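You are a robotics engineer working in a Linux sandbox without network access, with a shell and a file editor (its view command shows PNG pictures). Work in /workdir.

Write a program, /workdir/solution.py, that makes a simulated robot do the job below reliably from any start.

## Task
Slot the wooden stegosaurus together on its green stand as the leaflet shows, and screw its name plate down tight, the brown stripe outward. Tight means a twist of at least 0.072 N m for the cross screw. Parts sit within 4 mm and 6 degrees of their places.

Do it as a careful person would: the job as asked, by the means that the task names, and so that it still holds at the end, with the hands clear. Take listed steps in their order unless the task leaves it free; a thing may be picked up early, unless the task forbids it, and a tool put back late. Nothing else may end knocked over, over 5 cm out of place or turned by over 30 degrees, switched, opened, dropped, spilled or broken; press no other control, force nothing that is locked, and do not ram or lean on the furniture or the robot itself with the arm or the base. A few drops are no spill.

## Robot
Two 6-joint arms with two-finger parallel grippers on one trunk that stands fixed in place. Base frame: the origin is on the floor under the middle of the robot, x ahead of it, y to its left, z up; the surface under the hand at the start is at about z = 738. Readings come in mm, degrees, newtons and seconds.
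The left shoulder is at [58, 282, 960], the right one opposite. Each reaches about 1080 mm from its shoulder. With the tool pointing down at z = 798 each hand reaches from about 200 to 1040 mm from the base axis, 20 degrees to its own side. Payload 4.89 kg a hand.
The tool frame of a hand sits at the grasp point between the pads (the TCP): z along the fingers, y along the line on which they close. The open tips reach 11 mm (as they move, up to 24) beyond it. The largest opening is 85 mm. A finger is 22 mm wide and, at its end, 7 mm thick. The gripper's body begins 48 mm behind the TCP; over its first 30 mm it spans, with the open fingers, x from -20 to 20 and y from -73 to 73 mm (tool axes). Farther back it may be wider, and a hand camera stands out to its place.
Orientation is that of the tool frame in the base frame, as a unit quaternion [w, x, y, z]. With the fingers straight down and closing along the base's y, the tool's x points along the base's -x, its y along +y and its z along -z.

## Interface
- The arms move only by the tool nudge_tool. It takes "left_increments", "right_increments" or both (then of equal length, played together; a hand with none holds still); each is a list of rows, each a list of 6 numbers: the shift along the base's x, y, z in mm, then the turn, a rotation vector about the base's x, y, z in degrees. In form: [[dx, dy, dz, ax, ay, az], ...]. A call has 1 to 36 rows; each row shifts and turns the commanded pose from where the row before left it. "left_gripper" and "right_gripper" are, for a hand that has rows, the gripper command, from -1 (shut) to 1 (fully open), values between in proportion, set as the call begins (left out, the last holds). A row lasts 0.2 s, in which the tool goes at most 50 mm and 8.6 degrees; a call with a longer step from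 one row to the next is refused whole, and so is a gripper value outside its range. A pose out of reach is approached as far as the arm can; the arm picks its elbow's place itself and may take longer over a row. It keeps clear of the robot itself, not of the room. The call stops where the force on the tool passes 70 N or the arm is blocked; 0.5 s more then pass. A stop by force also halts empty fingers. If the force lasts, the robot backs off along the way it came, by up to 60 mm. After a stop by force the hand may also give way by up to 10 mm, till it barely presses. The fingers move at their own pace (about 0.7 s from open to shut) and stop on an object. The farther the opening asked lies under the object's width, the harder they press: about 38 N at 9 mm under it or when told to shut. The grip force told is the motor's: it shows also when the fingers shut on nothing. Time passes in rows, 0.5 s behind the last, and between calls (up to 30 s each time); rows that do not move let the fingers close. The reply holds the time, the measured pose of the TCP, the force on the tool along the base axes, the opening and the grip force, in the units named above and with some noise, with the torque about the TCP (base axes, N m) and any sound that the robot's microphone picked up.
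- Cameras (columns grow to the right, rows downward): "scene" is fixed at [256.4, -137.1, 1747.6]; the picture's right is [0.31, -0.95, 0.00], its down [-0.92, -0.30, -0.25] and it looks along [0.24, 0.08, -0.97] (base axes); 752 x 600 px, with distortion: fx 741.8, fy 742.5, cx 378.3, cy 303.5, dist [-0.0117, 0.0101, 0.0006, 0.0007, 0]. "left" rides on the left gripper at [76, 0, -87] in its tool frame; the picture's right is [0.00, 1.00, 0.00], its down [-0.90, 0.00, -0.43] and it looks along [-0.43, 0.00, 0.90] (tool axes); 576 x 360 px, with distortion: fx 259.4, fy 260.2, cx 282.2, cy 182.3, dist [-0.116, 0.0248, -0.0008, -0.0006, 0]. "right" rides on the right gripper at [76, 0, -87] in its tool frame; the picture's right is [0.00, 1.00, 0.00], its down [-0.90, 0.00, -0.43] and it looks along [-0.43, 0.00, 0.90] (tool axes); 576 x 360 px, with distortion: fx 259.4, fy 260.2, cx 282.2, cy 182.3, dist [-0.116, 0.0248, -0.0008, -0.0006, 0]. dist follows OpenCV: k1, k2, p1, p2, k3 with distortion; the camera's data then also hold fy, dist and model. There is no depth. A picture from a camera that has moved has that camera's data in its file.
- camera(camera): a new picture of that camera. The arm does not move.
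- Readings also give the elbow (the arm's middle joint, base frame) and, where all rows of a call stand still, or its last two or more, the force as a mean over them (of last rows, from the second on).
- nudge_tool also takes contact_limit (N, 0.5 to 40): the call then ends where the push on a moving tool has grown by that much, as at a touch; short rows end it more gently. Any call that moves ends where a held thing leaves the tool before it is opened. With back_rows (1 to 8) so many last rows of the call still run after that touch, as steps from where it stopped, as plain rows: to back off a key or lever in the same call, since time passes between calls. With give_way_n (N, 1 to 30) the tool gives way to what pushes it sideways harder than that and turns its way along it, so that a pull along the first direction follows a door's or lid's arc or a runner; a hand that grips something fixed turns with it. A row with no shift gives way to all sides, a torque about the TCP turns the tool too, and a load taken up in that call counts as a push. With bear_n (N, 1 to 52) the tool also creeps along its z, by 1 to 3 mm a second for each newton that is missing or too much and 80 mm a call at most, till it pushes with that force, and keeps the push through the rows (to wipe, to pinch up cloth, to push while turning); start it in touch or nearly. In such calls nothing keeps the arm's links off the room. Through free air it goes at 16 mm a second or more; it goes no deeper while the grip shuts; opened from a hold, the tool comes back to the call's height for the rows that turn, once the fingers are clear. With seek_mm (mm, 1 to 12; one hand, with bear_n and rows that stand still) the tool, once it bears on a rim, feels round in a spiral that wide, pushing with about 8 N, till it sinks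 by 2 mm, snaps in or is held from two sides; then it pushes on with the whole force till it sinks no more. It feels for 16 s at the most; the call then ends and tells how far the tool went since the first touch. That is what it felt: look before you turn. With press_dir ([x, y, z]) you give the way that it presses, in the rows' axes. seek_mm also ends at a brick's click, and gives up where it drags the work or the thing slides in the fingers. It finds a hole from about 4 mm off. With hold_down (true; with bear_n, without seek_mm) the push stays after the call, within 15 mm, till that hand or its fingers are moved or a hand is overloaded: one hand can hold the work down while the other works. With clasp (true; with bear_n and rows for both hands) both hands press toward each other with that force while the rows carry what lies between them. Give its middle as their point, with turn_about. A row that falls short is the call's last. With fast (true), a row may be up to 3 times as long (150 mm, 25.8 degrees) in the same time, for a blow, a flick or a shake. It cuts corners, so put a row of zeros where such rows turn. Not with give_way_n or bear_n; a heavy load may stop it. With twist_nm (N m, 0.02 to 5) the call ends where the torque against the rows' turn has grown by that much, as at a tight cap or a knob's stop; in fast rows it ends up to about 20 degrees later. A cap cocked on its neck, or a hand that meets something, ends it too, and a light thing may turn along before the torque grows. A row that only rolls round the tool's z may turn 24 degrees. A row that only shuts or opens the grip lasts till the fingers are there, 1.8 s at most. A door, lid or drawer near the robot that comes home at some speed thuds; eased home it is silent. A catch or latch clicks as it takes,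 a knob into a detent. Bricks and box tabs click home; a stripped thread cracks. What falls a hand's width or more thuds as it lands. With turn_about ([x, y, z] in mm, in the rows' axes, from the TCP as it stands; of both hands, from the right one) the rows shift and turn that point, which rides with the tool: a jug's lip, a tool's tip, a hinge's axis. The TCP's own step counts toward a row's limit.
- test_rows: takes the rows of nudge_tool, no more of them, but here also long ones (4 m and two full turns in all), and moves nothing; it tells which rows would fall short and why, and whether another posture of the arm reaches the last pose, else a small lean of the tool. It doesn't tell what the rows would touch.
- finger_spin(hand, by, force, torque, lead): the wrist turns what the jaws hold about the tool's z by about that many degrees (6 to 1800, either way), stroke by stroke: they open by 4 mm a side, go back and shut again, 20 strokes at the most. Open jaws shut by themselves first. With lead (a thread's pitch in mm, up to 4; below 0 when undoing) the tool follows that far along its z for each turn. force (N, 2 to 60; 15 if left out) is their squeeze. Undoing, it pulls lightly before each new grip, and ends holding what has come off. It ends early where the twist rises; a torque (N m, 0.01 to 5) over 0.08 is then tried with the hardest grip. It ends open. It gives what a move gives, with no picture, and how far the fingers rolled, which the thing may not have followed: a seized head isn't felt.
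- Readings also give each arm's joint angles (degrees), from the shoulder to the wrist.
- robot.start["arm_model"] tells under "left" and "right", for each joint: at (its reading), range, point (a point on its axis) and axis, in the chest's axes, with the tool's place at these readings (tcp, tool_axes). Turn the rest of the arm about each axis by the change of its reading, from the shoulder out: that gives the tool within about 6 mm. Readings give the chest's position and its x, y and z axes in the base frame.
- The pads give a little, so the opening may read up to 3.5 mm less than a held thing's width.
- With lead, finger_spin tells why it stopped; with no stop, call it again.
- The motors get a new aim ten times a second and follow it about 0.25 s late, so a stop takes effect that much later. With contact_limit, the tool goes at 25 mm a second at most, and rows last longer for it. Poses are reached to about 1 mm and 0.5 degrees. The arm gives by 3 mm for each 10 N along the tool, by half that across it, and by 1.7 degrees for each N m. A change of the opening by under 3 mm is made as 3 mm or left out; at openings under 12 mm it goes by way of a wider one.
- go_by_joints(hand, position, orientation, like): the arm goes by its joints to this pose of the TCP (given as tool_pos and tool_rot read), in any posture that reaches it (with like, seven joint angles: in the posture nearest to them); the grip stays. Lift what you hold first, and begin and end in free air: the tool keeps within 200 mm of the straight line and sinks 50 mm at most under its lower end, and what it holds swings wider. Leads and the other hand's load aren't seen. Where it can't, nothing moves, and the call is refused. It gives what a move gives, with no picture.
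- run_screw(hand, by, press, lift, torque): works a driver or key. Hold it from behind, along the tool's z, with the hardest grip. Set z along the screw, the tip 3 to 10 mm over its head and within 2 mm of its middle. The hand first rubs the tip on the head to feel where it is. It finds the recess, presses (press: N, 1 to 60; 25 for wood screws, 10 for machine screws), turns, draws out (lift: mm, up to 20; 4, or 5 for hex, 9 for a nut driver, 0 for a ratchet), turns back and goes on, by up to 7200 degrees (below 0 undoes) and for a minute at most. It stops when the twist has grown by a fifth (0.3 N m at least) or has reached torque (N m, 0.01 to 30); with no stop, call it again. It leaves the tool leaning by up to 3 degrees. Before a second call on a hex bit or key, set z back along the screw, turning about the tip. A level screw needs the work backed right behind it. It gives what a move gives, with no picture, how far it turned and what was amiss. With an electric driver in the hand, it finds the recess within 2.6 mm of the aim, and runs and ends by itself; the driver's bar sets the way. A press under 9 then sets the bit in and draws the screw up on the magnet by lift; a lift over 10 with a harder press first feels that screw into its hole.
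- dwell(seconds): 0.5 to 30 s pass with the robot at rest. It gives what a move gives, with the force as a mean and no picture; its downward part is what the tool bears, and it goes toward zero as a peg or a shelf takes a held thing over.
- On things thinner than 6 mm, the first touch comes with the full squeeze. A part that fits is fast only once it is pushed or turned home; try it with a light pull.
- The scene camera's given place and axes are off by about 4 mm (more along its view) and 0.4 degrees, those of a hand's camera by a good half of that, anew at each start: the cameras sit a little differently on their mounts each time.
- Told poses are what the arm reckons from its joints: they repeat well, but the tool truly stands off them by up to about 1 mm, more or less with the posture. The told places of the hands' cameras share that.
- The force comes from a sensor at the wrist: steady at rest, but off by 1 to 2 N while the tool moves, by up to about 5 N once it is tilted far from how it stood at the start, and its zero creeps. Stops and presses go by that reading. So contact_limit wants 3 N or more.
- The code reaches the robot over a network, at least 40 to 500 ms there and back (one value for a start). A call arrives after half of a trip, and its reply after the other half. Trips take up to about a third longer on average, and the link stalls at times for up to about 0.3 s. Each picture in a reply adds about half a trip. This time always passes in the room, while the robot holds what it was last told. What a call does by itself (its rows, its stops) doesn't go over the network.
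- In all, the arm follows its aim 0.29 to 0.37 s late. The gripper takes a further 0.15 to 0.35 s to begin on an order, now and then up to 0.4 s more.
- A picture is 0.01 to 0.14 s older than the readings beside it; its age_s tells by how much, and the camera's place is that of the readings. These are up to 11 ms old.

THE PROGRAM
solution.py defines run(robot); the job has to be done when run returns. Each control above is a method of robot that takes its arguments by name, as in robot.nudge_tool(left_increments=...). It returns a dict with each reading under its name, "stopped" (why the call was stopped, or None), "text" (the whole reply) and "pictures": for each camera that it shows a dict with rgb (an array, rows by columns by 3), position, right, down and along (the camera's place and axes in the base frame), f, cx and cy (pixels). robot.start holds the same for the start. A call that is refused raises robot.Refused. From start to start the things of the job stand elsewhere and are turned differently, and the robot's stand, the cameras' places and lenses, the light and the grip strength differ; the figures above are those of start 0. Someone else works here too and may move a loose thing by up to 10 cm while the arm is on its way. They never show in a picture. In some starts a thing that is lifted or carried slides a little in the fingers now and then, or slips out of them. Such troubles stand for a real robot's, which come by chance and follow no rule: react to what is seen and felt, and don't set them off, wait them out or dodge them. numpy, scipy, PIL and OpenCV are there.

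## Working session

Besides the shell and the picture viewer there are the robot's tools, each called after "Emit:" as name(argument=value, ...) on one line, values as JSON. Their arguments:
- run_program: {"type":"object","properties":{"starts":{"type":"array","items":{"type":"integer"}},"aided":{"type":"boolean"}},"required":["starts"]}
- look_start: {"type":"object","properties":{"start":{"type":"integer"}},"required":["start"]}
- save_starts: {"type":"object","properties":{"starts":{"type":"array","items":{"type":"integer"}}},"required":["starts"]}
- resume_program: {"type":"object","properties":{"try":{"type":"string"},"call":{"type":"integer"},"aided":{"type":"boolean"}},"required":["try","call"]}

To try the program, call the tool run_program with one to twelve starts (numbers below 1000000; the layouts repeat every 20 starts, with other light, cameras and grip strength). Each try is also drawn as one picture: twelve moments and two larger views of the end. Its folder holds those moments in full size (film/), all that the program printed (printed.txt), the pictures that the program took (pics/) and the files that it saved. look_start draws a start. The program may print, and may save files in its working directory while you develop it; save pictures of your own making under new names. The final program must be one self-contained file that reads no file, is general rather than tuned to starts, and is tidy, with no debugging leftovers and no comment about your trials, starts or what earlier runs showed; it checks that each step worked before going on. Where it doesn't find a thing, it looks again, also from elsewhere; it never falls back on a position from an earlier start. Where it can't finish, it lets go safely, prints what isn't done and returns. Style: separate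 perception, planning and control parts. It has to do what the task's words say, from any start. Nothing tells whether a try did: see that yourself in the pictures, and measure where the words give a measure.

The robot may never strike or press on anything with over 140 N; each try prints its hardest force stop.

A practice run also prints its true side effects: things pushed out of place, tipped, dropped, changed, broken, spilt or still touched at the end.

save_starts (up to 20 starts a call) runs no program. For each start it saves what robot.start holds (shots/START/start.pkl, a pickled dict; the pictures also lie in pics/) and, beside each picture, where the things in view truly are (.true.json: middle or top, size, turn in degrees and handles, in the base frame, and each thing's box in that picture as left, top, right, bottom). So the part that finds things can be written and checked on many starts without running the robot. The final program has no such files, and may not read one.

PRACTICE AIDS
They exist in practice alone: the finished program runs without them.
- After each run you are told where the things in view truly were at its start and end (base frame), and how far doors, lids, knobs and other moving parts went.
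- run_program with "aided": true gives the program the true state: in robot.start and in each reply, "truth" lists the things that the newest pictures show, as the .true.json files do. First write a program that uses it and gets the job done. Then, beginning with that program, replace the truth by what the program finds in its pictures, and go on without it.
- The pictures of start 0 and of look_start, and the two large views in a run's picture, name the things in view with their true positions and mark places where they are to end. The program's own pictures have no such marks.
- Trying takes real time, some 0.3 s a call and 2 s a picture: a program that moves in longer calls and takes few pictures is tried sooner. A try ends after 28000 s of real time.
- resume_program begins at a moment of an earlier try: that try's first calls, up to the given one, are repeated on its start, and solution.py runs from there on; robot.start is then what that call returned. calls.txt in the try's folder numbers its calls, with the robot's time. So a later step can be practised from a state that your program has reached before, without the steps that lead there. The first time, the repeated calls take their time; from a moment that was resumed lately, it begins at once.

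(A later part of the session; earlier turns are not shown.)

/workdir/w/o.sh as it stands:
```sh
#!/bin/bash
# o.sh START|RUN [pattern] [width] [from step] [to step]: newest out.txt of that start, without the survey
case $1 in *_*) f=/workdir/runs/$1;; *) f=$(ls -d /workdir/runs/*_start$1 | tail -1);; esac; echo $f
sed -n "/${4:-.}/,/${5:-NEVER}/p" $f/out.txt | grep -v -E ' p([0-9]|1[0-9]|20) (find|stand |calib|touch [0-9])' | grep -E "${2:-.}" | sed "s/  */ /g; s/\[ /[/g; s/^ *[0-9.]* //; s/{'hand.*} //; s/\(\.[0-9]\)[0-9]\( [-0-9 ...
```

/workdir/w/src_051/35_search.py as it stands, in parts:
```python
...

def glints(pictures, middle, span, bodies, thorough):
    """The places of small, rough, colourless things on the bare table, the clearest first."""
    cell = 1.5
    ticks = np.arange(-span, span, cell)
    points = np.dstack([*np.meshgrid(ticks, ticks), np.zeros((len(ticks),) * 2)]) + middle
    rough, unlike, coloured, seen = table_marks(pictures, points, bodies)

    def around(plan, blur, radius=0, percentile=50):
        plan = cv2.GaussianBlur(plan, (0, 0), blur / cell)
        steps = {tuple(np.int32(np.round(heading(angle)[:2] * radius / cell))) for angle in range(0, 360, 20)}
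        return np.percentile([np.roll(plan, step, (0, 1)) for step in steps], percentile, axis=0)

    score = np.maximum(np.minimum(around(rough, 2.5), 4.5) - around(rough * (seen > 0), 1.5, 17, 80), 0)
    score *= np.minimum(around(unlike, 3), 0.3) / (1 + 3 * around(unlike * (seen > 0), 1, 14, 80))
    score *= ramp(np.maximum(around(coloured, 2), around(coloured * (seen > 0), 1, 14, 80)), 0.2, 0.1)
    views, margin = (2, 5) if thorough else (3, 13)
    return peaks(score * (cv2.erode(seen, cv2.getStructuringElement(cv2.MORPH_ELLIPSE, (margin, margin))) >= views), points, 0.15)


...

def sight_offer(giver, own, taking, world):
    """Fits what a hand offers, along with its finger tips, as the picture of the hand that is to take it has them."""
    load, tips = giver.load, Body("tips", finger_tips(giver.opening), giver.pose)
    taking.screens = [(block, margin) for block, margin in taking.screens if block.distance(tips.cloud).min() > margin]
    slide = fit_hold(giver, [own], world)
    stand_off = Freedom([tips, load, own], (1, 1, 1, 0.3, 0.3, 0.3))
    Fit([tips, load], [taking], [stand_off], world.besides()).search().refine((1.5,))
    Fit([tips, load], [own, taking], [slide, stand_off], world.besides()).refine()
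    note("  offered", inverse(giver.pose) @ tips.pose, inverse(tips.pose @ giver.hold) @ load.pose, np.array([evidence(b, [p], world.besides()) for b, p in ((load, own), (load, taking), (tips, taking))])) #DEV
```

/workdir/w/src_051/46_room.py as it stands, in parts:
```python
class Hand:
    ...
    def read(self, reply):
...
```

```bash
cd /workdir/w && for s in 62 64 60 68; do echo == $s; ./o.sh $s "STEP|TROUBLE|DROP|Trace|Error" 150; done
```

```text
== 62
/workdir/runs/051_start62
c0 p0 STEP survey kit
c56 p20 STEP fit name plate
c69 p21 DROP name plate [391.8 -175.2 795.0 | 0.3 -0.1 -90.1] [-4.1 -77.6 44.8 | 0.3 -0.1 -3.8]
c71 p21 TROUBLE the name plate isn't where it was
c72 p21 STEP fit name plate
c159 p60 TROUBLE the name plate wasn't found
c159 p60 STEP fit name plate
c242 p97 TROUBLE the name plate isn't where it was
c244 p97 STEP fit name plate
c331 p136 TROUBLE no hand can take the name plate there
c332 p136 STEP fit name plate
c332 p136 TROUBLE no hand can take the name plate there
== 64
/workdir/runs/051_start64
c0 p0 STEP survey kit
c56 p20 STEP fit name plate
c68 p21 TROUBLE the name plate isn't where it was
c70 p21 STEP fit name plate
c111 p35 DROP name plate [545.2 -100.5 781.8 | 179.7 0.1 50.8] [97.1 -45.9 35.7 | 179.7 0.1 153.8]
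c113 p35 TROUBLE the name plate isn't where it was
c115 p35 STEP fit name plate
c154 p48 TROUBLE no hand can take the name plate there
c155 p48 STEP fit name plate
c167 p49 TROUBLE the name plate isn't where it was
c169 p49 STEP fit name plate
c191 p56 TROUBLE the name plate isn't where it was
== 60
/workdir/runs/051_start60
c0 p0 STEP survey kit
c56 p20 STEP fit name plate
c70 p22 DROP name plate [479.4 -132.6 799.5 | 0.0 0.1 -90.4] [-0.5 -42.3 45.6 | 0.0 0.1 0.1]
c72 p22 TROUBLE the name plate isn't where it was
c73 p22 STEP fit name plate
c101 p35 STEP find screw 1
c107 p38 STEP find screw 2
c113 p41 STEP fit screw 1
c124 p42 DROP screw 1 [513.0 -92.5 843.5 | 5.0 -40.7 -86.7] [-41.0 -9.1 89.7 | 5.0 -40.7 3.8]
c126 p42 TROUBLE the screw 1 isn't where it was
c127 p42 STEP fit screw 1
c190 p60 STEP fit screw 2
c212 p63 TROUBLE the screw 2 isn't where it was
c214 p63 STEP fit screw 2
c243 p73 DROP screw 2 [506.6 -5.6 779.3 | -0.9 -78.0 120.7] [-128.8 -18.5 25.7 | -0.7 -78.1 -148.1]
c245 p73 TROUBLE the screw 2 isn't where it was
c246 p73 STEP fit screw 2
c297 p85 STEP tighten screw 1
c310 p88 DROP screwdriver [481.1 -93.0 788.2 | 1.3 -0.1 -47.4] [-39.2 -41.7 34.4 | 1.1 -0.0 44.8]
c312 p88 TROUBLE the screwdriver isn't where it was
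c313 p88 STEP tighten screw 1
c376 p109 TROUBLE the screwdriver isn't where it was
c378 p109 STEP tighten screw 1
c395 p116 TROUBLE the screwdriver isn't where it was
c397 p116 STEP tighten screw 1
c488 p139 STEP tighten screw 2
c533 p149 STEP put back screwdriver
== 68
/workdir/runs/051_start68
c0 p0 STEP survey kit
c56 p20 STEP fit name plate
c68 p21 DROP name plate [722.5 -115.9 799.9 | -0.2 -0.0 66.1] [0.0 -34.7 45.3 | -0.2 -0.0 7.5]
c70 p21 TROUBLE the name plate isn't where it was
c71 p21 STEP fit name plate
c121 p38 STEP find screw 1
c128 p41 STEP find screw 2
c134 p44 STEP fit screw 1
c145 p45 DROP screw 1 [680.9 -28.3 831.4 | -22.4 -48.6 82.2] [52.7 46.6 76.5 | -22.5 -48.7 23.8]
c147 p45 TROUBLE the screw 1 isn't where it was
c149 p45 STEP fit screw 1
c166 p52 TROUBLE the screw 1 isn't where it was
c168 p52 STEP fit screw 1
c209 p65 TROUBLE no hand can take the screw 1 there
c211 p65 STEP fit screw 1
c276 p78 STEP fit screw 2
c287 p79 DROP screw 2 [684.6 -94.2 836.9 | -3.0 -44.4 -91.1] [-1.1 8.3 81.4 | -3.0 -44.4 -148.5]
c289 p79 TROUBLE the screw 2 isn't where it was
c291 p79 STEP fit screw 2
c355 p97 STEP tighten screw 1
c364 p98 DROP screwdriver [707.0 -151.4 817.9 | -0.1 0.2 102.1] [-38.3 -42.8 62.8 | -0.1 0.2 45.0]
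c366 p98 TROUBLE the screwdriver isn't where it was
c368 p98 STEP tighten screw 1
c466 p127 STEP tighten screw 2
c512 p135 STEP put back screwdriver
```

```bash
cd /workdir/w && cat src/55_lookout.py && grep -n "^class\|^def" src/65_fitting.py
```

```text
class Lookout:
    """Takes the cameras about, and keeps the world up to date with what they see."""

    STOCK = ("leaflet", "backbone", "backbone rest", "orange rib", "yellow rib", "red rib", "blue rib", "tail spikes",
             *RACKS, "tall legs", "short legs", "screwdriver", "fittings stand", "name plate", "head")
    OVERVIEW = [(180, 80, 440), (180, 70, 450), (180, 55, 450)]

    def __init__(self, rig):
        self.rig, self.world = rig, rig.world
        self.screw_places, self.examined = [], []

    def survey(self):
        """Calibrates both cameras on the stand and finds the things around it."""
        pictures = []
        for arm in self.rig.arms:
            arm.move(Room(self.world, arm).above(arm.pose, max(self.world.table + 340, arm.pose[2, 3])), opening=FULL_OPENING)
        for arm in self.rig.arms:
            self.rig.park(self.world.other(arm))
            pictures += self._calibrate(arm) + self._sweep(arm)
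        chart = Chart(pictures, self.middle, 480)
        for name in self.STOCK:
            body = find(name, chart, self.world)
            if body:
                self.world.enter(body)
        for body in self.world.besides():
            self.world.enter(body)
        self.world.fence_off()
        self.screw_places = self._screw_places(pictures, self.middle, 430, thorough=False)

    def _screw_places(self, pictures, middle, span, thorough=True):
        """Where screws may lie: on the table or, in a thorough search, on the things that stand on it."""
        bodies = [body for body in self.world.besides() if not body.lost]
        on_table = glints(pictures, middle, min(span, 430), bodies, thorough)
        on_tops = [place for body in bodies if thorough and body.name in ("stand", *HOLDERS.values())
                   for place in blots(pictures, body, bodies)[:2] if norm(place - middle) < span]
        places = [place for place in on_table[:2] + on_tops + on_table[2:]
                  if np.all(np.abs(apply(inverse(self.world.bench), place)[:2]) < (330, 430))]
        return sorted(places, key=lambda place: (sum(norm(place - other) < 15 for other in self.examined), norm(place - middle) > 45))

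    @property
    def middle(self):
        return np.r_[self.world.bodies["stand"].middle[:2], self.world.table + LYING_HEIGHT]

    def _stand_places(self, arm):
        level = self.world.table + STAND_HEIGHT
        if "stand" in self.world.bodies:
            yield self.world.bodies["stand"].pose[:3, 3]
        yield from green_patches([Picture(data) for data in self.rig.robot.start["pictures"].values()], level)[:3]
        for y in (0, 300, -300):
            yield from green_patches(self.rig.look(arm, [650, y, level], self.OVERVIEW), level)[:2]

    def _calibrate(self, arm):
        for place in self._stand_places(arm):
            _TAG[0] = "cal" #DEV
            pictures = self.rig.look(arm, place, self.OVERVIEW)
            stand = pictures and find_stand(pictures[0], place, self.world.table)
            if not stand:
                continue
            for yaw, elevation in ((-160, 88), (-90, 65), (0, 65), (45, 88), (90, 65)):
                stations = [(arm.outward * yaw + 180, elevation, 250), (180, 80, 250), (180, 65, 250)]
                pictures += self.rig.look(arm, stand.pose[:3, 3], stations, yaws=[arm.outward * yaw], subject=self.world.bodies.get("stand"))
            if calibrate(stand, pictures, 6) is None:
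                continue
            stand.pose[2, 3] = self._touch(arm, stand.pose[:3, 3])
            correction = calibrate(stand, pictures, 0)
            if correction is not None:
                arm.correction, arm.offset = correction, finger_offset(arm, pictures)
                note("fingers", arm.offset) #DEV
                self.world.table = self.world.enter(stand).pose[2, 3] - STAND_HEIGHT
                return pictures
        raise Trouble("the stand wasn't found")

    def _touch(self, arm, place):
        """The height at which the shut fingers meet a top at about this place, if they get there."""
        contact = pointing_down(place + finger_reach(0) * UP, arm.outward * 90)
        way = [Room(self.world, arm).above(contact, contact[2, 3] + height) for height in (120, 25)]
        if gap(way[1], contact)[0] > 45 or arm.chain.solve(way[1]) is None:
            return place[2]
        self.rig.travel(arm, way[0], opening=0)
        arm.move(way[1])
        touched = arm.feel(raised(way[1], -20)) or arm.feel(raised(way[1], -31), 1.0)
        height = arm.pose[2, 3] - finger_reach(0)
        note("touch", height, place[2], touched, arm.force) #DEV
        arm.move(way[1], way[0])
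        arm.set_fingers(FULL_OPENING)
        return height if touched and abs(height - place[2]) < 5 else place[2]

    def _sweep(self, arm, swing=0):
        """Pictures of the arm's half of the table."""
        _TAG[0] = "sweep" #DEV
        ahead = bearing(self.world.bodies["stand"].pose[:3, 0]) % 180 - 90
        yaw, pictures = ahead + arm.outward * swing, []
        for forward, sideways, elevation in ((-100, 90, 80), (-70, 290, 70), (110, 290, 65), (140, 90, 65)):
            place = self.middle + forward * heading(ahead) + arm.outward * sideways * heading(ahead + 90)
            stations = [(yaw + 180, elevation, 300), (yaw + 180, 88, 300), (180, 60, 330)]
            pictures += self.rig.look(arm, place + 30 * UP, stations, yaws=[yaw, yaw + 30, yaw - 30], share=0)
        return pictures

    def close_ups(self, points, distance, share=0.7):
        """Pictures of the points from several sides, by the nearer hand if it gets there."""
        _TAG[0] = "close" #DEV
        points = np.atleast_2d(points)
        for arm in sorted(self.rig.free_arms(), key=lambda arm: -arm.outward * points[0, 1]):
            self.rig.make_room(arm, points[0])
            pictures = []
            for azimuth in (180, 60, -60):
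                stations = [(azimuth + swing, elevation, distance * scale) for scale in (1, 1.4)
                            for elevation in (65, 80, 50) for swing in (0, 35, -35)]
                pictures += self.rig.look(arm, points, stations, share=share)
            if pictures:
                return pictures
        return []

    def _searches(self, place):
        """Ever wider sets of pictures, each with the middle and the span of what it covers."""
        if place is not None:
            place = np.r_[place[:2], self.middle[2]]
            yield self.close_ups(place + 60 * UP, 230), place, 220
        for swing in (0, -70, 70):
            pictures = []
            for arm in self.rig.free_arms():
                self.rig.park(self.world.other(arm))
                pictures += self.rig.look(arm, self.middle + 130 * UP, [(180 + swing, 80, 300)], share=0) + self._sweep(arm, swing)
            yield pictures, self.middle, 480

    def locate(self, name):
        """The body of that name, which is searched for unless its place is known."""
        known = self.world.bodies.get(name)
        if known and not known.lost:
            return known
        searches = self._searches(known.middle if known else None)
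        body = self._search_screw(name, searches) if shape_of(name) is SHAPES["screw"] else self._search_part(name, searches)
        if not body:
            raise Trouble(f"the {name} wasn't found")
        return self.world.enter(body)

    def _find_again(self, name, chart):
        """Finds a thing, and takes one that is alike at both ends not to have been turned round."""
        body, known = find(name, chart, self.world, fallen=name in SEATS), self.world.bodies.get(name)
        if body and known and name in ("stand", *RACKS) and gap(body.pose, known.pose)[1] > 90:
            body.pose = body.pose @ turn(z=180)
        return body

    def _spot(self, name, pictures, middle, span):
        """Finds a thing in the pictures, after what it sat in and after the stand, if that isn't in its place."""
        known, stand, chart = self.world.bodies.get(name), self.world.bodies["stand"], Chart(pictures, middle, span)
        views = [picture for picture in pictures if picture.shows(stand.cloud[::10]).mean() > 0.4]
        bearers = {known.root} if known and known.base else set()
        if views and known is not stand and evidence(stand, views, self.world.besides()) < SURE:
            bearers.add(stand)
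        for found in filter(None, [self._find_again(bearer.name, chart) for bearer in bearers]):
            self.world.enter(found)
        note_truth(name) #DEV
        return self._find_again(name, chart)

    def _search_part(self, name, searches):
        """A thing counts as found once it is there at a closer look, too."""
        for pictures, middle, span in searches:
            body = pictures and self._spot(name, pictures, middle, span)
            if body:
                closer = self.close_ups(body.cloud[::len(body.cloud) // 30], max(200.0, 1.5 * body.shape.radius), share=0.5)
                body = self._spot(name, closer + best_pictures(body, pictures, [], 2), body.middle, 220)
            if body:
                return body
        return None

    def _search_screw(self, name, searches):
        known, plate, home = self.world.bodies.get(name), self.world.bodies.get("name plate"), SEATS[name].goals(self.world)[0]
        if known and plate and gap(known.pose, home)[0] < 30 and is_filled(name, plate, self.inspect([plate])) and not plate.lost:
            return Body(name, known.shape, home)
        fresh = (place for pictures, middle, span in searches if pictures
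                 for place in self._screw_places(pictures, middle, span)[:5])
        noted = (self.screw_places.pop(0) for _ in range(len(self.screw_places) * (not known)))
        for place in itertools.chain(noted, fresh):
            screw = find_screw(name, place, self.close_ups(place + circle(16, sides=6) @ np.eye(3)[:2], 150), self.world.besides(known))
            note_truth("cross") #DEV
            if screw:
                return screw
            self.examined.append(place)
        return None

    def inspect(self, parts):
        """Fits parts that sit on the stand anew, and gives the pictures; those that aren't there count as lost."""
        stand = self.locate("stand")
        points = np.vstack([part.cloud[::10] for part in parts])
        pictures = self.close_ups(points, max(200.0, 0.75 * norm(np.ptp(points, axis=0))), share=0.25)
        if not pictures:
            return []
        fit_root(stand, pictures, [], self.world)
        if evidence(stand, pictures, self.world.besides()) < LIKELY:
            raise Missing(stand)
        for part in parts:
            fit_play(part, pictures, self.world)
            part.lost = evidence(part, pictures, self.world.besides()) < LIKELY
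            note("inspected", part.name, evidence(part, pictures, self.world.besides()), inverse(SEATS[part.name].nearest(self.world, part)) @ part.pose) #DEV
        return pictures
3:class Fitting:
169:class JointFitting(Fitting):
207:class NotchFitting(JointFitting):
278:class RibFitting(NotchFitting):
287:class TailFitting(RibFitting):
302:class LegFitting(JointFitting):
343:class BackboneFitting(NotchFitting):
375:class PlateFitting(Fitting):
397:class ScrewFitting(Fitting):
443:class Tightening(Fitting):
```

```bash
cd /workdir/w && ./o.sh 75 "" 190 "c216 p82 STEP" "c264 p90 STEP" | cut -c1-190; echo ...; ./o.sh 75 "" 190 "c414 p137 STEP" "c519" | cut -c1-190
```

```text
/workdir/runs/051_start75
c216 p82 STEP fit screw 1
c216 p82 plan screw 1 right [23.8 0.0 1.3 | 180.0 -78.0 180.0] 0.00 left [0.0 0.0 35.5 | 180.0 0.0 180.0] 0.00
c219 p83 hover screw 1 0.67 [653.3 -299.1 733.8 | 0.0 -77.9 -26.6] [0.0 1.7 -0.1 | 5.1 -0.0 1.0]
c219 p83 TRUTH oss screw [665 -221 737] y65 t78 rel[164. -123. -12.]; oss screw [646 -297 737] y-33 t77 rel[232. -162. -12.]
c222 p83 low 0.47
c224 p83 grasp screw 1 3.6 4.00 [0.2 -0.9 -0.2]
c231 p85 offered [-0.7 0.0 -0.5 | -0.1 0.0 0.1] [0.2 -0.2 -0.0 | -0.0 0.3 0.5] [0.4 0.3 0.7]
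c234 p85 grasp screw 1 8.7 9.00 [3.2 0. 0.8]
c239 p86 sighted [0.6 -0.1 0.4 | -0.2 -0.2 0.0] [0.4 0.7 0.6] [-0.9 1.3 0.0 | 0.0 0.0 0.1]
c239 p86 DROP screw 1 [686.2 -4.6 771.0 | 0.0 -0.2 -28.8] [-37.2 -43.4 22.4 | -0.0 -0.2 45.0]
c241 p86 TROUBLE the screw 1 isn't where it was
c243 p86 STEP fit screw 1
c249 p89 inspected name plate 0.57 [-1.0 1.1 -0.0 | 0.0 0.0 0.2]
c249 p89 STEP fit screw 2
c249 p89 plan screw 2 right [23.8 0.0 1.3 | 180.0 -78.0 180.0] 0.00 left [0.0 0.0 35.5 | 180.0 0.0 180.0] 0.00
c253 p90 hover screw 2 0.64 [672.8 -223.0 733.9 | 0.0 -77.9 -21.1] [0.0 1.3 -0.0 | 6.8 -0.0 1.4]
c253 p90 TRUTH oss screw [665 -221 737] y65 t78 rel[164. -123. -12.]; oss screw [692 -2 756] y-44 t69 rel[-39. -37. 7.]
c256 p90 low 0.56
c258 p90 grasp screw 2 3.9 4.00 [0.5 -0.2 -0.1]
c261 p90 DROP screw 2 [732.6 -39.5 839.4 | 5.0 -42.2 -88.6] [9.1 -8.4 90.5 | 4.9 -42.3 -14.7]
c262 p90 > nudge_tool {'right_gripper': -0.6258823529411764} ['heard: thud']
c263 p90 TROUBLE the screw 2 isn't where it was
c264 p90 STEP fit screw 2
...
/workdir/runs/051_start75
c414 p137 STEP tighten screw 1
c414 p137 plan screwdriver right [0.0 0.0 85.4 | 180.0 0.0 90.0] 0.00
c417 p138 hover screwdriver 0.48 [646.3 -159.3 735.1 | 0.0 -0.0 116.3] [-0.1 0.6 -0.0 | 0.0 -0.0 -0.4]
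c417 p138 TRUTH rewdriver [645 -156 785] y106 t83 rel[95. -125. 36.]
c420 p138 grasp screwdriver 31.6 33 [0.6 -0.2 1.4]
c427 p140 sighted [0.9 -0.6 0.6 | -1.4 -0.6 0.0] [0.4 0.4 0.6 0.7]
c427 p140 DROP screwdriver [686.7 -3.8 782.2 | -1.2 -1.0 106.2] [-39.3 -42.3 33.7 | -1.1 -0.8 -179.8]
c429 p140 TROUBLE the screwdriver isn't where it was
c430 p140 STEP tighten screw 1
c453 p150 TRUTH rewdriver [707 8 763] y-162 t100 rel[-45. -20. 14.]
c453 p150 tumbled screwdriver 0.3 0.31 [664.3 -15.6 757.6 | -77.8 -53.6 -75.4]
c453 p150 tumbled screwdriver 0.3 0.31 [664.5 -15.7 756.5 | -46.9 79.2 -22.1]
c453 p150 find screwdriver 0.34 [664.4 -15.6 756.4 | 82.5 5.6 114.1]
c460 p153 TRUTH rewdriver [707 8 763] y-162 t100 rel[-45. -20. 14.]
c460 p153 tumbled screwdriver 0.3 0.36 [664.6 -15.3 756.7 | -79.0 -42.5 -73.1]
c460 p153 tumbled screwdriver 0.3 0.36 [664.3 -15.7 757.4 | -49.1 79.5 -24.5]
c460 p153 find screwdriver 0.39 [664.3 -15.7 757.2 | 83.0 5.2 114.4]
c460 p153 plan screwdriver right [0.0 16.9 44.0 | 90.0 90.0 0.0] 3.00 left [0.0 0.0 85.4 | 180.0 0.0 90.0] 0.00
c464 p154 hover screwdriver 0.35 [664.0 -15.3 757.2 | 83.0 5.2 113.9] [0.4 0.0 -0.0 | 0.0 -0.4 -0.0]
c464 p154 TRUTH rewdriver [707 8 763] y-162 t100 rel[-45. -20. 14.]
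c467 p154 grasp screwdriver 26.0 26.50 [0.8 -0.6 0.8]
c474 p156 offered [0.8 -1.1 0.4 | 0.0 -0.0 -0.0] [-0.3 -0.1 0.2 | -0.2 0.0 2.2] [0.1 0.4 0.4]
c477 p156 grasp screwdriver 31.6 33 [0.5 0.6 1.4]
c485 p158 sighted [0.5 -0.3 0.4 | -0.2 -0.1 -0.0] [0.4 0.4 0.7 0.7]
c488 p160 sighted [-0.5 0.1 -0.6 | 0.0 0.2 0.0] [0.4 0.0 0.7 0.7]
c492 p160 > run_screw ['turned: 0.0', 'stopped: the twist has grown']
c492 p160 driven [-0.9 -1.5 -10.9 | 1.4 -1.0 -22.0] [0.7 -1.1 0.3]
c494 p160 hangs [1. 0.3 0.1] [1.1 0.2 -1.3]
c500 p160 bear stand right [-3.3 -14.9 14.9 | 125.9 -0.0 -90.3] [0.2 -0.9 -9.8] [-5.1 -2. 18.7]
c507 p163 sighted [0.0 -0.1 0.2 | -0.1 0.1 -0.0] [0.4 0.5 0.7 0.7]
c507 p163 TRUTH ame plate [695 -43 751] y-78 t0 rel[-1. -44. 2.]; oss screw [703 -81 752] y-143 t0 rel[38. -44. 3.]; oss screw [839 48 737] y140 t78 rel[-60. 116. -12.]
c507 p163 STEP tighten screw 2
c507 p163 plan screwdriver left [-0.3 0.1 85.6 | 179.8 -0.3 89.9] 0.00
c512 p165 sighted [0.1 0.7 1.0 | 0.4 0.0 -0.0] [0.4 0.4 0.7 0.6]
c515 p167 sighted [-0.0 0.3 -0.8 | 0.3 -0.1 -0.0] [0.4 0.4 0.7 0.6]
c519 p167 > run_screw ['turned: 769.0']
```

```bash
cd /workdir/w && sed -n '1,168p;373,494p' src/65_fitting.py
```

```text
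class Fitting:
    """Brings what an arm holds to one of its seat's goals, while the other hand's camera looks on from the side."""

    TAPS = spiral(0.8, 9)
    FINGER_ROOM = 13.0

    def __init__(self, rig, arm, seat, goal):
        self.rig, self.world, self.arm, self.seat, self.part = rig, rig.world, arm, seat, arm.load
        self.base, self.helper = self.world.bodies[seat.base], self.world.other(arm)
        self.place = inverse(self.base.pose) @ goal
        self.mates = [self.world.bodies[name] for name in seat.mates]
        self.attempt, self.free_force, self.post = 0, np.zeros(3), None

    def goal(self, height=0.0):
        return self.base.pose @ self.place @ shift(z=height)

    def tool(self, height, offset=np.eye(4)):
        return self.goal(height) @ offset @ inverse(self.arm.hold)

    def miss(self, point=(0, 0, 0)):
        """How far a point of the part is from where it belongs, in the part's axes."""
        return apply(inverse(self.goal()) @ self.part.pose, point) - point

    @property
    def levers(self):
        """Whether a push may lever the backbone off the legs."""
        return self.part.name in OVERHANGING and not self.helper.pinning

    def state(self, what): note("  ", what, inverse(self.goal()) @ self.part.pose, self.arm.force - self.free_force) #DEV
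    def do(self):
        self.approach()
        for self.attempt in range(3):
            self.hover(self.seat.depth + 5)
            if self.enter() and self.press():
                self.release()
                return
            self.draw_out(self.seat.depth + 5)
            self.let_up()
        raise Trouble(f"the {self.part.name} didn't go in")

    def approach(self):
        _TAG[0] = "put " + self.part.name #DEV
        self.rig.travel(self.arm, self.tool(self.seat.rise))
        self.arm.bound = self.tool(0)
        self.sight(self.watch())

    def watch(self):
        """Posts the other hand where it sees the part and its joint; gives its picture, if any, in a list."""
        cloud = self.part.shape.cloud
        joint = cloud[np.abs(cloud[:, 2] - self.seat.joint) < 14]
        points = apply(self.goal(self.seat.depth + 6), np.vstack([p[::max(1, len(p) // 25)] for p in (cloud, joint)]))
        closing, distance = bearing(self.arm.pose[:3, 1]), max(160.0, 0.85 * norm(np.ptp(points, axis=0)))
        stations = [(closing + side + swing, elevation, distance * scale)
                    for swings, scale in (((0, 20, -20), 1), ((0, 20, -20), 1.35), ((40, -40, 60, -60), 1.2))
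                    for elevation in (28, 42) for swing in swings for side in (0, 180)]
        self.helper.set_fingers(FULL_OPENING)
        watching = self.rig.look(self.helper, points, stations, subject=self.part)
        self.post = self.helper.pose if watching else None
        return watching

    def pictures(self, watching=None):
        posted = self.post is not None and is_near(self.helper.pose, self.post, 5, 2)
        return [self.rig.picture(self.arm)], watching or ([self.rig.picture(self.helper)] if posted else [])

    def sight(self, watching=None):
        own, watching = self.pictures(watching)
        sight_in(self.arm, own, watching, self.base.root, self.mates, self.world)
        if evidence(self.base.root, own + watching, self.world.besides()) < LIKELY:
            raise Missing(self.base.root)

    def hover(self, height):
        self.arm.feel(self.tool(height), 2.0)
        self.sight()
        self.free_force = self.arm.weigh()

    def hold_down(self):
        return self.rig.steady(self.helper, self.part)

    def brace(self):
        """Gets ready for a pull on the part."""
        self.hold_down()

    def let_up(self):
        if self.helper.pinning:
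            self.helper.unpin()
            self.watch()

    def draw_out(self, height):
        """Lifts the part. Where a tight fit takes the stand along, the other hand has to hold that down."""
        engaged = self.arm.pose
        free = raised(engaged, max(0.0, height - self.miss()[2]))
        self.arm.follow([free], 2.0)
        if self.base.root.name == "stand" and not self.helper.pinning and self.arm.weigh()[2] < self.free_force[2] - 0.9:
            note("hangs", self.free_force, self.arm.force) #DEV
            self.arm.feel(engaged, 2.0, 6.0)
            self.brace()
            self.arm.follow([free], 2.0)
            self.let_up()
            self.sight()

    def is_in(self):
        if self.levers:
            self.sight()
        return self.miss()[2] < self.seat.bite - 2.2

    def enter(self):
        """Taps on the seat, at the aim and then round it, and tells whether the part has sunk in."""
        for aside in self.TAPS:
            if self.miss()[2] < self.seat.depth + 2:
                self.draw_out(self.seat.depth + 3)
            self.tap(aside, 5.0)
            if self.is_in():
                return True
        return False

    def line_up(self, height, aside=(0, 0)):
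        """Lowers the part to that height, over again till it gets there in line: going on down, the arm then stays so."""
        goal = raised(self.goal(self.seat.bite) @ shift(*aside), height - self.seat.bite)
        for _ in range(5):
            self.arm.aim, tool = self.arm.pose, goal @ inverse(self.arm.hold)
            touched = self.arm.follow([raised(tool, 2.5), tool], 1.3, contact_limit=5.0)
            if touched or norm((apply(self.part.pose, self.seat.joint * UP) - apply(goal, self.seat.joint * UP))[:2]) < 0.35:
                break
        self.state("lined %d" % _) #DEV

    def tap(self, aside, force):
        lowest, force = (self.seat.bite - 4.5, 5.0) if self.levers else (self.seat.bite - 8, force)
        self.line_up(self.seat.depth + 3, aside)
        self.arm.feel(raised(self.arm.aim, lowest - self.miss()[2]), 0.9, force)
        self.state("tap") #DEV

    def press(self):
        """Pushes the part home, rocking it if it binds, and tells whether it went."""
        force = 5.0 if self.levers else 9.0
        for rock in (0, 1.2, -1.2):
            pose = self.part.pose @ about((0, 0, self.seat.joint), turn(rock, rock))
            self.arm.feel(raised(pose, -self.miss()[2] - Arm.GIVE * force) @ inverse(self.arm.hold), 0.8, force)
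            self.state("pressed") #DEV
            if self.miss()[2] < 2:
                break
        return self.miss()[2] < self.seat.bite - 4

    def release(self):
        self.arm.let_go(self.FINGER_ROOM)
        self.part.base = self.base
        self.arm.lift()
        self.finish()
        self.let_up()
        self.check()

    def finish(self):
        """What is left to do once the fingers are off the part."""

    def check(self):
        own, watching = self.pictures()
        fit_root(self.base.root, own, watching, self.world)
        for part in self.mates + [self.part]:
            fit_play(part, own + watching, self.world)
        note("seated", *[x for b in [self.part] + self.mates for x in (b.name, evidence(b, own + watching, self.world.besides()), inverse(SEATS[b.name].nearest(self.world, b)) @ b.pose)]); note_truth(self.part.name, *[b.name for b in self.mates]) #DEV
        if not self.shows_in(own + watching):
            raise Missing(self.part)

    def shows_in(self, pictures):
        return evidence(self.part, pictures, self.world.besides()) > LIKELY




class PlateFitting(Fitting):
    """The plate is only laid down, with its holes over those of the stand."""

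    def watch(self):
        return []

    def enter(self):
        self.line_up(3)
        self.arm.feel(raised(self.arm.aim, -7), 0.6, 3.0)
        self.state("laid") #DEV
        return self.miss()[2] < 4

    def press(self):
        return True

    def finish(self):
        self.part.pose = self.goal()

    def shows_in(self, pictures):
        return super().shows_in(pictures) and stripe_contrast(self.part, pictures, self.world.besides()) > STRIPED


class ScrewFitting(Fitting):
    """The screw drops as far as its thread, which the fingers then start."""

    def watch(self):
        return []

    def sight(self, watching=None):
        """The shiny screw shows poorly, so the first taps go by how it was gripped."""
        super().sight()
        if not self.attempt:
            self.arm.hold = self.arm.gripped

    def enter(self):
        on_plate = apply(inverse(self.place), self.place[:3, 3] * (0.8, 1, 1))
        self.arm.feel(self.tool(self.seat.depth + 6, shift(*on_plate)), 2.0)
        self.arm.feel(self.tool(0, shift(*on_plate)), 0.6, 3.0)
        self.state("gauge") #DEV
        self.arm.hold = self.arm.hold @ shift(z=self.seat.depth - self.miss()[2])
        self.arm.gripped, self.part.pose = self.arm.hold, self.arm.pose @ self.arm.hold
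        hole = apply(inverse(self.goal()) @ self.mates[0].pose, (self.place[0, 3], 0, 0))
        if not self.sink_below(self.seat.depth, hole + spiral(0.8, 16)):
            return False
        middle = 0.8 * (self.miss() - hole)
        return self.sink_below(self.seat.depth - PLATE_HEIGHT, [*(middle + spiral(0.5, 18)), middle])

    def sink_below(self, level, places):
        """Taps at these places till the tip has passed a level: that of the plate's top, or that of the stand's."""
        for x, y, _ in places:
            if self.miss()[2] > level - 1.5:
                self.arm.follow([raised(self.arm.aim, 1.2), self.tool(level + 1.5, shift(x, y))], 3.0)
                self.arm.feel(self.tool(-3, shift(x, y)), 0.5, 3.0)
                self.state("tap") #DEV
        return self.miss()[2] <= level - 1.5

    def press(self):
        head = apply(self.part.pose, (SHANK_LENGTH - 0.5 - max(0.0, self.miss()[2])) * UP)
        upright = frame(head + finger_reach(SCREW_HEAD) * UP, -UP, self.arm.pose[:3, 1])
        self.arm.let_go()
        if self.arm.chain.solve(upright) is not None and not self.arm.feel(upright, 2.0):
            self.arm.call("finger_spin", hand=self.arm.side, by=900, force=15, lead=THREAD_PITCH, torque=0.03)
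        return True

    def shows_in(self, pictures):
        return is_filled(self.part.name, self.mates[0], pictures)


class Tightening(Fitting):
    """Works the screwdriver that an arm holds till a screw is tight."""

    TORQUE, RECESS_DEPTH = 0.14, 4.0

    def __init__(self, rig, arm, screw, goal):
        super().__init__(rig, arm, self.seat_on(screw), goal)
        self.screw = screw

    @staticmethod
    def seat_on(screw):
        return Seat("stand", raised(SEATS[screw.name].pose, SCREW_LENGTH - THREAD_DEPTH), 0, 25, (), turns=ANY_WAY)

    @staticmethod
    def has_slid(arm):
        """Whether the screwdriver's tip is too far from where the work needs it."""
        miss = arm.hold[:3, 3] - inverse(grips_of("screwdriver")[0].tool)[:3, 3]
        return norm(miss[:2]) > 6 or abs(miss[2]) > 12

    def slacken(self, free_torque):
        """Yields to the twist that is left, which would make the bit bind in the recess."""
        for _ in range(3):
            twist = self.arm.torque[2] - free_torque
            if abs(twist) > 0.05:
                self.arm.follow([self.part.pose @ turn(z=1.5 * np.sign(twist)) @ inverse(self.arm.hold)])
                note("   slack", twist, self.arm.torque[2] - free_torque) #DEV

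    def do(self):
        self.approach()
        for _ in range(8):
            self.hover(THREAD_DEPTH + 3)
            if self.has_slid(self.arm):
                raise Trouble("the screwdriver has slid in the fingers")
            self.rig.park(self.helper)
            self.arm.feel(self.tool(THREAD_DEPTH + 3), 2.0)
            free_torque = self.arm.torque[2]
            reply = self.arm.call("run_screw", hand=self.arm.side, by=2400, press=10, lift=4, torque=self.TORQUE)
            self.state("driven") #DEV
            tight = "twist" in (reply["stopped"] or "") and self.miss()[2] < 2 - self.RECESS_DEPTH
            self.slacken(free_torque)
            self.draw_out(THREAD_DEPTH + 5)
            note_truth("cross", "plate") #DEV
            if tight:
                self.arm.bound = None
                return
        self.screw.lost = True
        raise Trouble(f"the {self.screw.name} didn't get tight")


FITTINGS = {"name plate": PlateFitting, "screw 1": ScrewFitting, "screw 2": ScrewFitting, "screwdriver": Fitting,
            "short legs": LegFitting, "tall legs": LegFitting, "backbone": BackboneFitting, "tail spikes": TailFitting,
            "head": JointFitting}
```

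```bash
cd /workdir/w && grep -n "^class\|^def\|^    def" src/35_search.py && python - <<'E'
s=open('/workdir/w/src/35_search.py').read()
i=s.index('def glints'); j=s.index('def sight_offer') if 'def sight_offer' in s else len(s)
print(s[i:j] if j>i else s[i:])
E
```

```text
12:class Chart:
17:    def __init__(self, pictures, middle, span):
22:    def _layer(self, z):
31:    def level(self, colour, z):
41:    def fill(self, shape, pose):
47:    def _match(self, colour, points, weights):
57:    def _probes(shape, rest):
70:    def _best(scored, count):
78:    def guesses(self, shape, rest, count):
89:    def _volume(self, colour, table, others):
104:    def _cells(self, points, origin, volume):
108:    def tumbles(self, shape, table, others, count):
135:def best_pictures(body, pictures, others, count):
143:def prominence(screw, pictures, others):
145:    def blurred(plan, width):
166:def evidence(body, pictures, others):
179:def likeliest(name, guesses, pictures, others, spread=(3, 3, 0.5, 0, 0, 4), rounds=1):
194:def is_possible(body, others):
201:def overlap(body, other):
210:def distinct(shape, poses):
220:def stripe_contrast(plate, pictures, others):
230:def is_filled(name, plate, pictures):
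241:def right_way_round(plate, pictures, others):
251:def green_patches(pictures, level):
263:def weighted_median(values, weights):
270:def table_marks(pictures, points, bodies):
293:def glints(pictures, middle, span, bodies, thorough):
300:    def around(plan, blur, radius=0, percentile=50):
312:def peaks(score, points, least):
322:def blots(pictures, body, bodies):
341:def lying_screw(place, yaw):
346:def resting_poses(name, level, fallen):
356:def hints(name, world):
358:    def slots(rack):
377:def twins(body):
384:def could_lean(body, pictures, others, table):
394:def find(name, chart, world, fallen=False):
423:def find_stand(picture, near, table):
435:def calibrate(stand, pictures, height_spread):
449:def finger_offset(hand, pictures):
460:def refit(body, pictures, world):
470:def find_screw(name, place, pictures, others):
482:def fit_hold(hand, pictures, world):
500:def fit_root(root, own, watching, world):
514:def fit_play(part, pictures, world):
532:def sight_in(hand, own, watching, root, loose, world):
542:def follow_sway(backbone, before, after, world):
556:def sight_offer(giver, own, taking, world):
def glints(pictures, middle, span, bodies, thorough):
    """The places of small, rough, colourless things on the bare table, the clearest first."""
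    cell = 1.5
    ticks = np.arange(-span, span, cell)
    points = np.dstack([*np.meshgrid(ticks, ticks), np.zeros((len(ticks),) * 2)]) + middle
    rough, unlike, coloured, seen = table_marks(pictures, points, bodies)

    def around(plan, blur, radius=0, percentile=50):
        plan = cv2.GaussianBlur(plan, (0, 0), blur / cell)
        steps = {tuple(np.int32(np.round(heading(angle)[:2] * radius / cell))) for angle in range(0, 360, 20)}
        return np.percentile([np.roll(plan, step, (0, 1)) for step in steps], percentile, axis=0)

    score = np.maximum(np.minimum(around(rough, 2.5), 4.5) - around(rough * (seen > 0), 1.5, 17, 80), 0)
    score *= np.minimum(around(unlike, 3), 0.3) / (1 + 3 * around(unlike * (seen > 0), 1, 14, 80))
    score *= ramp(np.maximum(around(coloured, 2), around(coloured * (seen > 0), 1, 14, 80)), 0.2, 0.1)
    views, margin = (2, 5) if thorough else (3, 13)
    return peaks(score * (cv2.erode(seen, cv2.getStructuringElement(cv2.MORPH_ELLIPSE, (margin, margin))) >= views), points, 0.15)


def peaks(score, points, least):
    """The points of a grid at which a score has its highest peaks."""
    places = []
    while len(places) < 12 and score.max() > least:
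        column, row = cv2.minMaxLoc(score)[3]
        places.append(points[row, column])
        cv2.circle(score, (column, row), 9, 0, -1)
    return places


def blots(pictures, body, bodies):
    """The places of small grey things on the broad tops of a coloured body."""
    places = []
    for block in (block for block in body.shape.blocks if (block.high - block.low)[:2].min() > 30):
        x, y = np.meshgrid(*[np.arange(low + 3, high - 3, 1.5) for low, high in zip(block.low[:2], block.high[:2])])
        points = apply(body.pose @ block.pose, np.dstack([x, y, np.full_like(x, block.high[2] + LYING_HEIGHT)]))
        votes, seen = np.zeros(x.shape), np.full(x.shape, 0.5)
        for picture in pictures:
            shown = picture.shows(points.reshape(-1, 3), bodies).reshape(x.shape)
            if shown.sum() > 100:
                rgb = sample(picture.rgb, picture.project(points))
                grey, coloured = rgb.mean(2), np.ptp(rgb, axis=2) / (rgb.max(2) + 15)
                votes += shown * ramp(coloured / (np.median(coloured[shown]) + 0.01), 0.7, 0.4) * ramp(grey / (np.median(grey[shown]) + 1), 0.25, 0.5)
                seen += shown
        score = np.float32(votes / seen)
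        places += peaks(cv2.GaussianBlur(score, (0, 0), 1.5) - cv2.GaussianBlur(score, (0, 0), 6), points, 0.25)
    return places


def lying_screw(place, yaw):
    """The pose of a screw that lies on the table with its middle at this place and its tip that way."""
    return shift(*place) @ turn(z=yaw) @ turn(y=-78) @ shift(z=-SCREW_LENGTH / 2)


def resting_poses(name, level, fallen):
    """The poses, but for place and yaw, in which a thing is set out on the table, or lies on a level after a fall."""
    if not fallen:
        heights = {"stand": STAND_HEIGHT, "backbone": REST_FLOOR, "screwdriver": DRIVER_FLOOR, "name plate": PLATE_SHELF}
        return [shift(z=level + heights.get(name, RACK_FLOOR * (name in RACKED)))]
    turns = {"backbone": [turn(x=90), turn(x=-90)], "head": [turn(x=angle) for angle in (0, 90, -90, 180)] + [turn(y=90)],
             "screwdriver": [turn(y=80)], "name plate": [turn()]}.get(name, [turn(y=90)])
    return [shift(z=level - apply(pose, shape_of(name).points)[:, 2].min()) @ pose for pose in turns]


def hints(name, world):
    """Where a thing is likely to be, given its seat and the holders and the held things that are known."""
    def slots(rack):
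        return RACK_PITCH * (np.arange(len(RACKS[rack])) - (len(RACKS[rack]) - 1) / 2)

    offsets = {}
    if name in RACKS:
        offsets = {part: [shift(x, 0, -RACK_FLOOR) for x in slots(name)] for part in RACKS[name]}
    elif name in RACKED:
        offsets = {rack: [shift(x, 0, RACK_FLOOR) for x in slots(rack)] for rack in RACKS}
    elif name == "backbone rest":
        offsets = {"backbone": [shift(z=-REST_FLOOR)]}
    elif name == "fittings stand":
        offsets = {"screwdriver": [turn(z=yaw) @ shift(-DRIVER_X, 0, -DRIVER_FLOOR) for yaw in range(0, 360, 8)]}
    elif name == "name plate":
        offsets = {"fittings stand": [shift(PLATE_X, 0, PLATE_SHELF) @ turn(z=yaw) for yaw in (0, 180)]}
    if name in SEATS and SEATS[name].is_ready(world):
        offsets[SEATS[name].base] = [raised(SEATS[name].pose, share * SEATS[name].bite) for share in (0, 0.5, 1)]
    return [world.bodies[other].pose @ offset for other in offsets if other in world.bodies for offset in offsets[other]]


def twins(body):
    """The body's pose, and those in which it is turned end for end or upside down on the same spot."""
    centre = body.shape.faces.mean(0)
    axes = np.linalg.svd(body.shape.faces - centre, full_matrices=False)[2]
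    return distinct(body.shape, [body.pose] + [body.pose @ about(centre, turn(*180 * axis)) for axis in axes])


def could_lean(body, pictures, others, table):
    """Whether something bears the body up, nothing else takes up its room, and two pictures show much of it."""
    gaps = [block.distance(apply(inverse(other.pose), body.cloud)) for other in others for block in other.shape.blocks]
    near = cdist(body.cloud[::3], np.vstack([other.cloud for other in others])).min(1) < 5
    height = body.cloud[:, 2].min() - table
    borne = -3 < height and min(height, np.min(gaps)) < 4
    printed = any(other.name == "leaflet" and np.median(other.shape.blocks[0].moved(other.pose).distance(body.cloud)) < 12 for other in others)
    return borne and near.mean() < 0.3 and not printed and sum(p.shows(body.cloud[::3], others).mean() > 0.45 for p in pictures) > 1


def find(name, chart, world, fallen=False):
    """The body of that name, if the chart's pictures show it."""
    shape, others = shape_of(name), world.besides(*world.group(world.bodies[name]) if name in world.bodies else ())
    guesses = sorted(hints(name, world), key=lambda pose: -chart.fill(shape, pose))
    best, most = likeliest(name, distinct(shape, guesses[:16])[:6], chart.pictures, others)
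    sway = min(7, 450 / shape.radius)
    flat, aslant = (3, 3, 0.5, 0, 0, 4), (3, 3, 4, sway, sway, min(5, sway))
    falls = [(world.table + height, True, spread) for spread in (flat, aslant) for height in (0, STAND_HEIGHT)]
    for level, lying, spread in [(world.table, False, flat)] + falls * fallen:
        for rest in resting_poses(name, level, lying):
            if most < SURE:
                body, score = likeliest(name, distinct(shape, chart.guesses(shape, rest, 8))[:5], chart.pictures, others, spread)
                best, most = (body, score) if score > most else (best, most)
    for guesses in (lambda: distinct(shape, chart.tumbles(shape, world.table, others, 16))[:8], lambda: twins(best) if best else []):
        for pose in guesses() if fallen and most < CLEAR else ():
            body, score = likeliest(name, [pose], chart.pictures, others, aslant, rounds=2)
            note("tumbled", name, score, most, body and body.pose) if score > LIKELY else 0 #DEV
            if score > max(most, LIKELY) + 0.05 and could_lean(body, chart.pictures, others, world.table):
                best, most = body, score
    if name == "screwdriver" and best:
        best, most = likeliest(name, [best.pose @ turn(z=yaw) for yaw in range(0, 180, 15)], chart.pictures, others)
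    note("find", name, most, best and best.pose) #DEV
    if most < LIKELY:
        return None
    if name == "name plate":
        best.pose = right_way_round(best, chart.pictures, others)
    return best


def find_stand(picture, near, table):
    """The stand in a picture from a camera that isn't calibrated yet, over a table of uncertain height."""
    guesses = Chart([picture], near, 300).guesses(SHAPES["stand"], shift(z=table + STAND_HEIGHT), 4)
    stand, _ = likeliest("stand", guesses, [picture], [], (4, 4, 12, 0, 0, 3))
    if stand:
        stand, score = likeliest("stand", [stand.pose, stand.pose @ turn(z=180)], [picture], [], (3, 3, 6, 0, 0, 2))
        note("stand", score, stand.pose) #DEV
        if score > LIKELY:
            return stand
    return None


def calibrate(stand, pictures, height_spread):
    """Fits the stand and the mount of the camera that took the pictures; gives the mount's correction, or None."""
    mount = Freedom(pictures, (2, 2, 3, 0.3, 0.3, 0.3), separately=True)
    fit = Fit([stand], pictures, [Freedom([stand], (3, 3, height_spread, 0, 0, 2)), mount]).search().refine((4, 3, 2, 1.5, 1))
    turned = Body("stand", stand.shape, stand.pose @ turn(z=180))
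    if agreement(turned, pictures) > agreement(stand, pictures):
        stand.pose = turned.pose
    fit.refine((1, 0.8, 0.8))
    note("calibrated", stand.pose, inverse(pictures[0].told) @ pictures[0].pose, np.array([agreement(stand, [p]) for p in pictures])) #DEV
    if min(agreement(stand, [picture]) for picture in pictures) < LIKELY:
        return None
    return inverse(pictures[0].told) @ pictures[0].pose


def finger_offset(hand, pictures):
    """How far the open fingers stand aside from their told place, as the hand's own pictures have it."""
    offsets = []
    for picture in map(copy.copy, pictures):
        told, picture.screens = picture.told @ inverse(hand.mount), []
        tips = Body("tips", finger_tips(FULL_OPENING), told)
        Fit([tips], [picture], [Freedom([tips], (1, 1, 1, 0, 0, 0))]).search().refine()
        offsets.append((inverse(told) @ tips.pose)[1, 3])
    return shift(y=np.median(offsets))


def refit(body, pictures, world):
    """Fits a body anew near where it was, first along with what it sits in, and gives the evidence for it."""
    others, level = world.besides(), inverse(body.pose) @ shift(*body.middle)
    sway = 90 / body.shape.radius
    together = Freedom(dict.fromkeys([body, *world.group(body.root)]), (1.5, 1.5, 0.3, 0, 0, sway), level)
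    Fit(list(dict.fromkeys([body, body.root])), pictures, [together], others).search().refine()
    Fit([body], pictures, [Freedom([body], (0.7, 0.7, 0.3, 0.5, 0.5, sway / 3), level)], others).refine()
    return evidence(body, pictures, others)


def find_screw(name, place, pictures, others):
    """The screw that lies, or stands on its head, at about this place, if close pictures show one."""
    screw, score = None, 0.0
    for aside in [0, *(5 * heading(angle) for angle in range(0, 360, 60))]:
        if score < CLEAR + 0.1:
            guesses = [lying_screw(place + aside, yaw) for yaw in range(0, 360, 30)]
            guesses.append(raised(shift(*place + aside) @ turn(x=180), SCREW_LENGTH - LYING_HEIGHT))
            screw, score = max((screw, score), likeliest(name, guesses, pictures, others, (2, 2, 0.3, 0, 0, 10)), key=lambda fit: fit[1])
    note("screw", place, score, screw and screw.pose) #DEV
    return screw if score > SURE else None


def fit_hold(hand, pictures, world):
    """Finds how far the load has slid and turned between the pads, and gives the freedom that it has left there."""
    load, others, gripped = hand.load, world.besides(), hand.pose @ hand.gripped
    pads = inverse(hand.gripped) @ shift(z=finger_reach(hand.opening) - 6)
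    cant, trials = 3 if load.name.startswith("screw") else 0, []
    for scale in (0.5, 1.5, 4) if load.shape.colour else (0.5,):
        load.pose = gripped
        slide = Freedom([load], (2 * scale, 0.35, 2 * scale, cant * scale, 4 * scale, 0), pads)
        Fit([load], pictures, [slide], others).search().search().refine()
        trials.append((evidence(load, pictures, others) - 0.015 * scale, load.pose))
        if trials[-1][0] > CLEAR:
            break
    load.pose = max(trials, key=lambda trial: trial[0])[1]
    if not is_near(load.pose, gripped, 2.5, 3):
        hand.gripped = inverse(hand.pose) @ load.pose
    return Freedom([load], (1, 0.3, 1, 0.5 + cant, 2, 0.5), pads)


def fit_root(root, own, watching, world):
    """Fits a body that stands on the table, as a hand's own pictures have it; gives the freedoms left."""
    pictures, group, others = own + watching, world.group(root), world.besides()
    height = resting_poses(root.name, world.table, False)[0][2, 3]
    world.move(root, frame([*root.pose[:2, 3], height], UP, root.pose[:3, 1]))
    for scale in (1, 2.5):
        Fit([root], pictures, [Freedom(group, scale * np.array([2, 2, 0.3, 0, 0, 1]))], others).search().refine((1.5,))
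        if evidence(root, pictures, others) > SURE:
            break
    freedoms = [Freedom(group, (1.5, 1.5, 1, 0.2, 0.2, 0.7))] + [Freedom([p], (1, 1, 1, 0.3, 0.3, 0.3)) for p in watching]
    Fit([root], pictures, freedoms, others).refine((2, 1.2))
    return freedoms


def fit_play(part, pictures, world):
    """Fits a part within the play that it has in its seat, be it home or not, and gives that freedom."""
    seat, group, others = SEATS[part.name], world.group(part), world.besides()
    play, home = Freedom(group, seat.play, shift(z=seat.joint)), seat.nearest(world, part)
    starts = [home, part.pose] + [raised(home, height) for height in np.arange(3, seat.bite + 1, 3)]
    if part.name == "backbone":
        starts += [home @ about((side * SLOT_X, 0, seat.joint), turn(y=side * angle)) for angle in (1.5, 3, 5) for side in (1, -1)]
    trials = []
    for pose in starts:
        world.move(part, pose)
        Fit([part], pictures, [play], others).search().refine((1.2,))
        trials.append((evidence(part, pictures, others) - 0.025 * bool(trials), part.pose))
        if trials[-1][0] > CLEAR:
            break
    world.move(part, max(trials, key=lambda trial: trial[0])[1])
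    return play


def sight_in(hand, own, watching, root, loose, world):
    """Fits what the hand holds, the body that it is bound for and some loose parts on that, all in one."""
    freedoms = fit_root(root, own, watching, world)
    freedoms.append(fit_hold(hand, own + watching, world))
    freedoms += [fit_play(part, own + watching, world) for part in loose]
    Fit([hand.load, root, *loose], own + watching, freedoms, world.besides()).refine((1.2, 0.8, 0.7))
    note("  sighted", inverse(hand.pose @ hand.hold) @ hand.load.pose, np.array([evidence(b, [p], world.besides()) for b in (hand.load, root, *loose) for p in own + watching]), *[inverse(SEATS[b.name].nearest(world, b)) @ b.pose for b in loose]) #DEV
    hand.hold = inverse(hand.pose) @ hand.load.pose


def follow_sway(backbone, before, after, world):
    """Moves the backbone as two pictures from one place show it to have swayed or sunk under a push."""
    group, start, fitted = world.group(backbone), backbone.pose, []
    if SEATS["backbone"].height(world, backbone) > 2:
        fit_play(backbone, [after], world)
        return
    for picture in (before, after):
        for _ in range(2):
            Fit([backbone], [picture], [Freedom(group, (1.6, 0.6, 0, 0, 0, 0))], world.besides()).search().refine()
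        fitted.append(backbone.pose)
    world.move(backbone, start @ inverse(fitted[0]) @ fitted[1])
    note("  swayed", inverse(start) @ fitted[0], inverse(start) @ backbone.pose) #DEV
```

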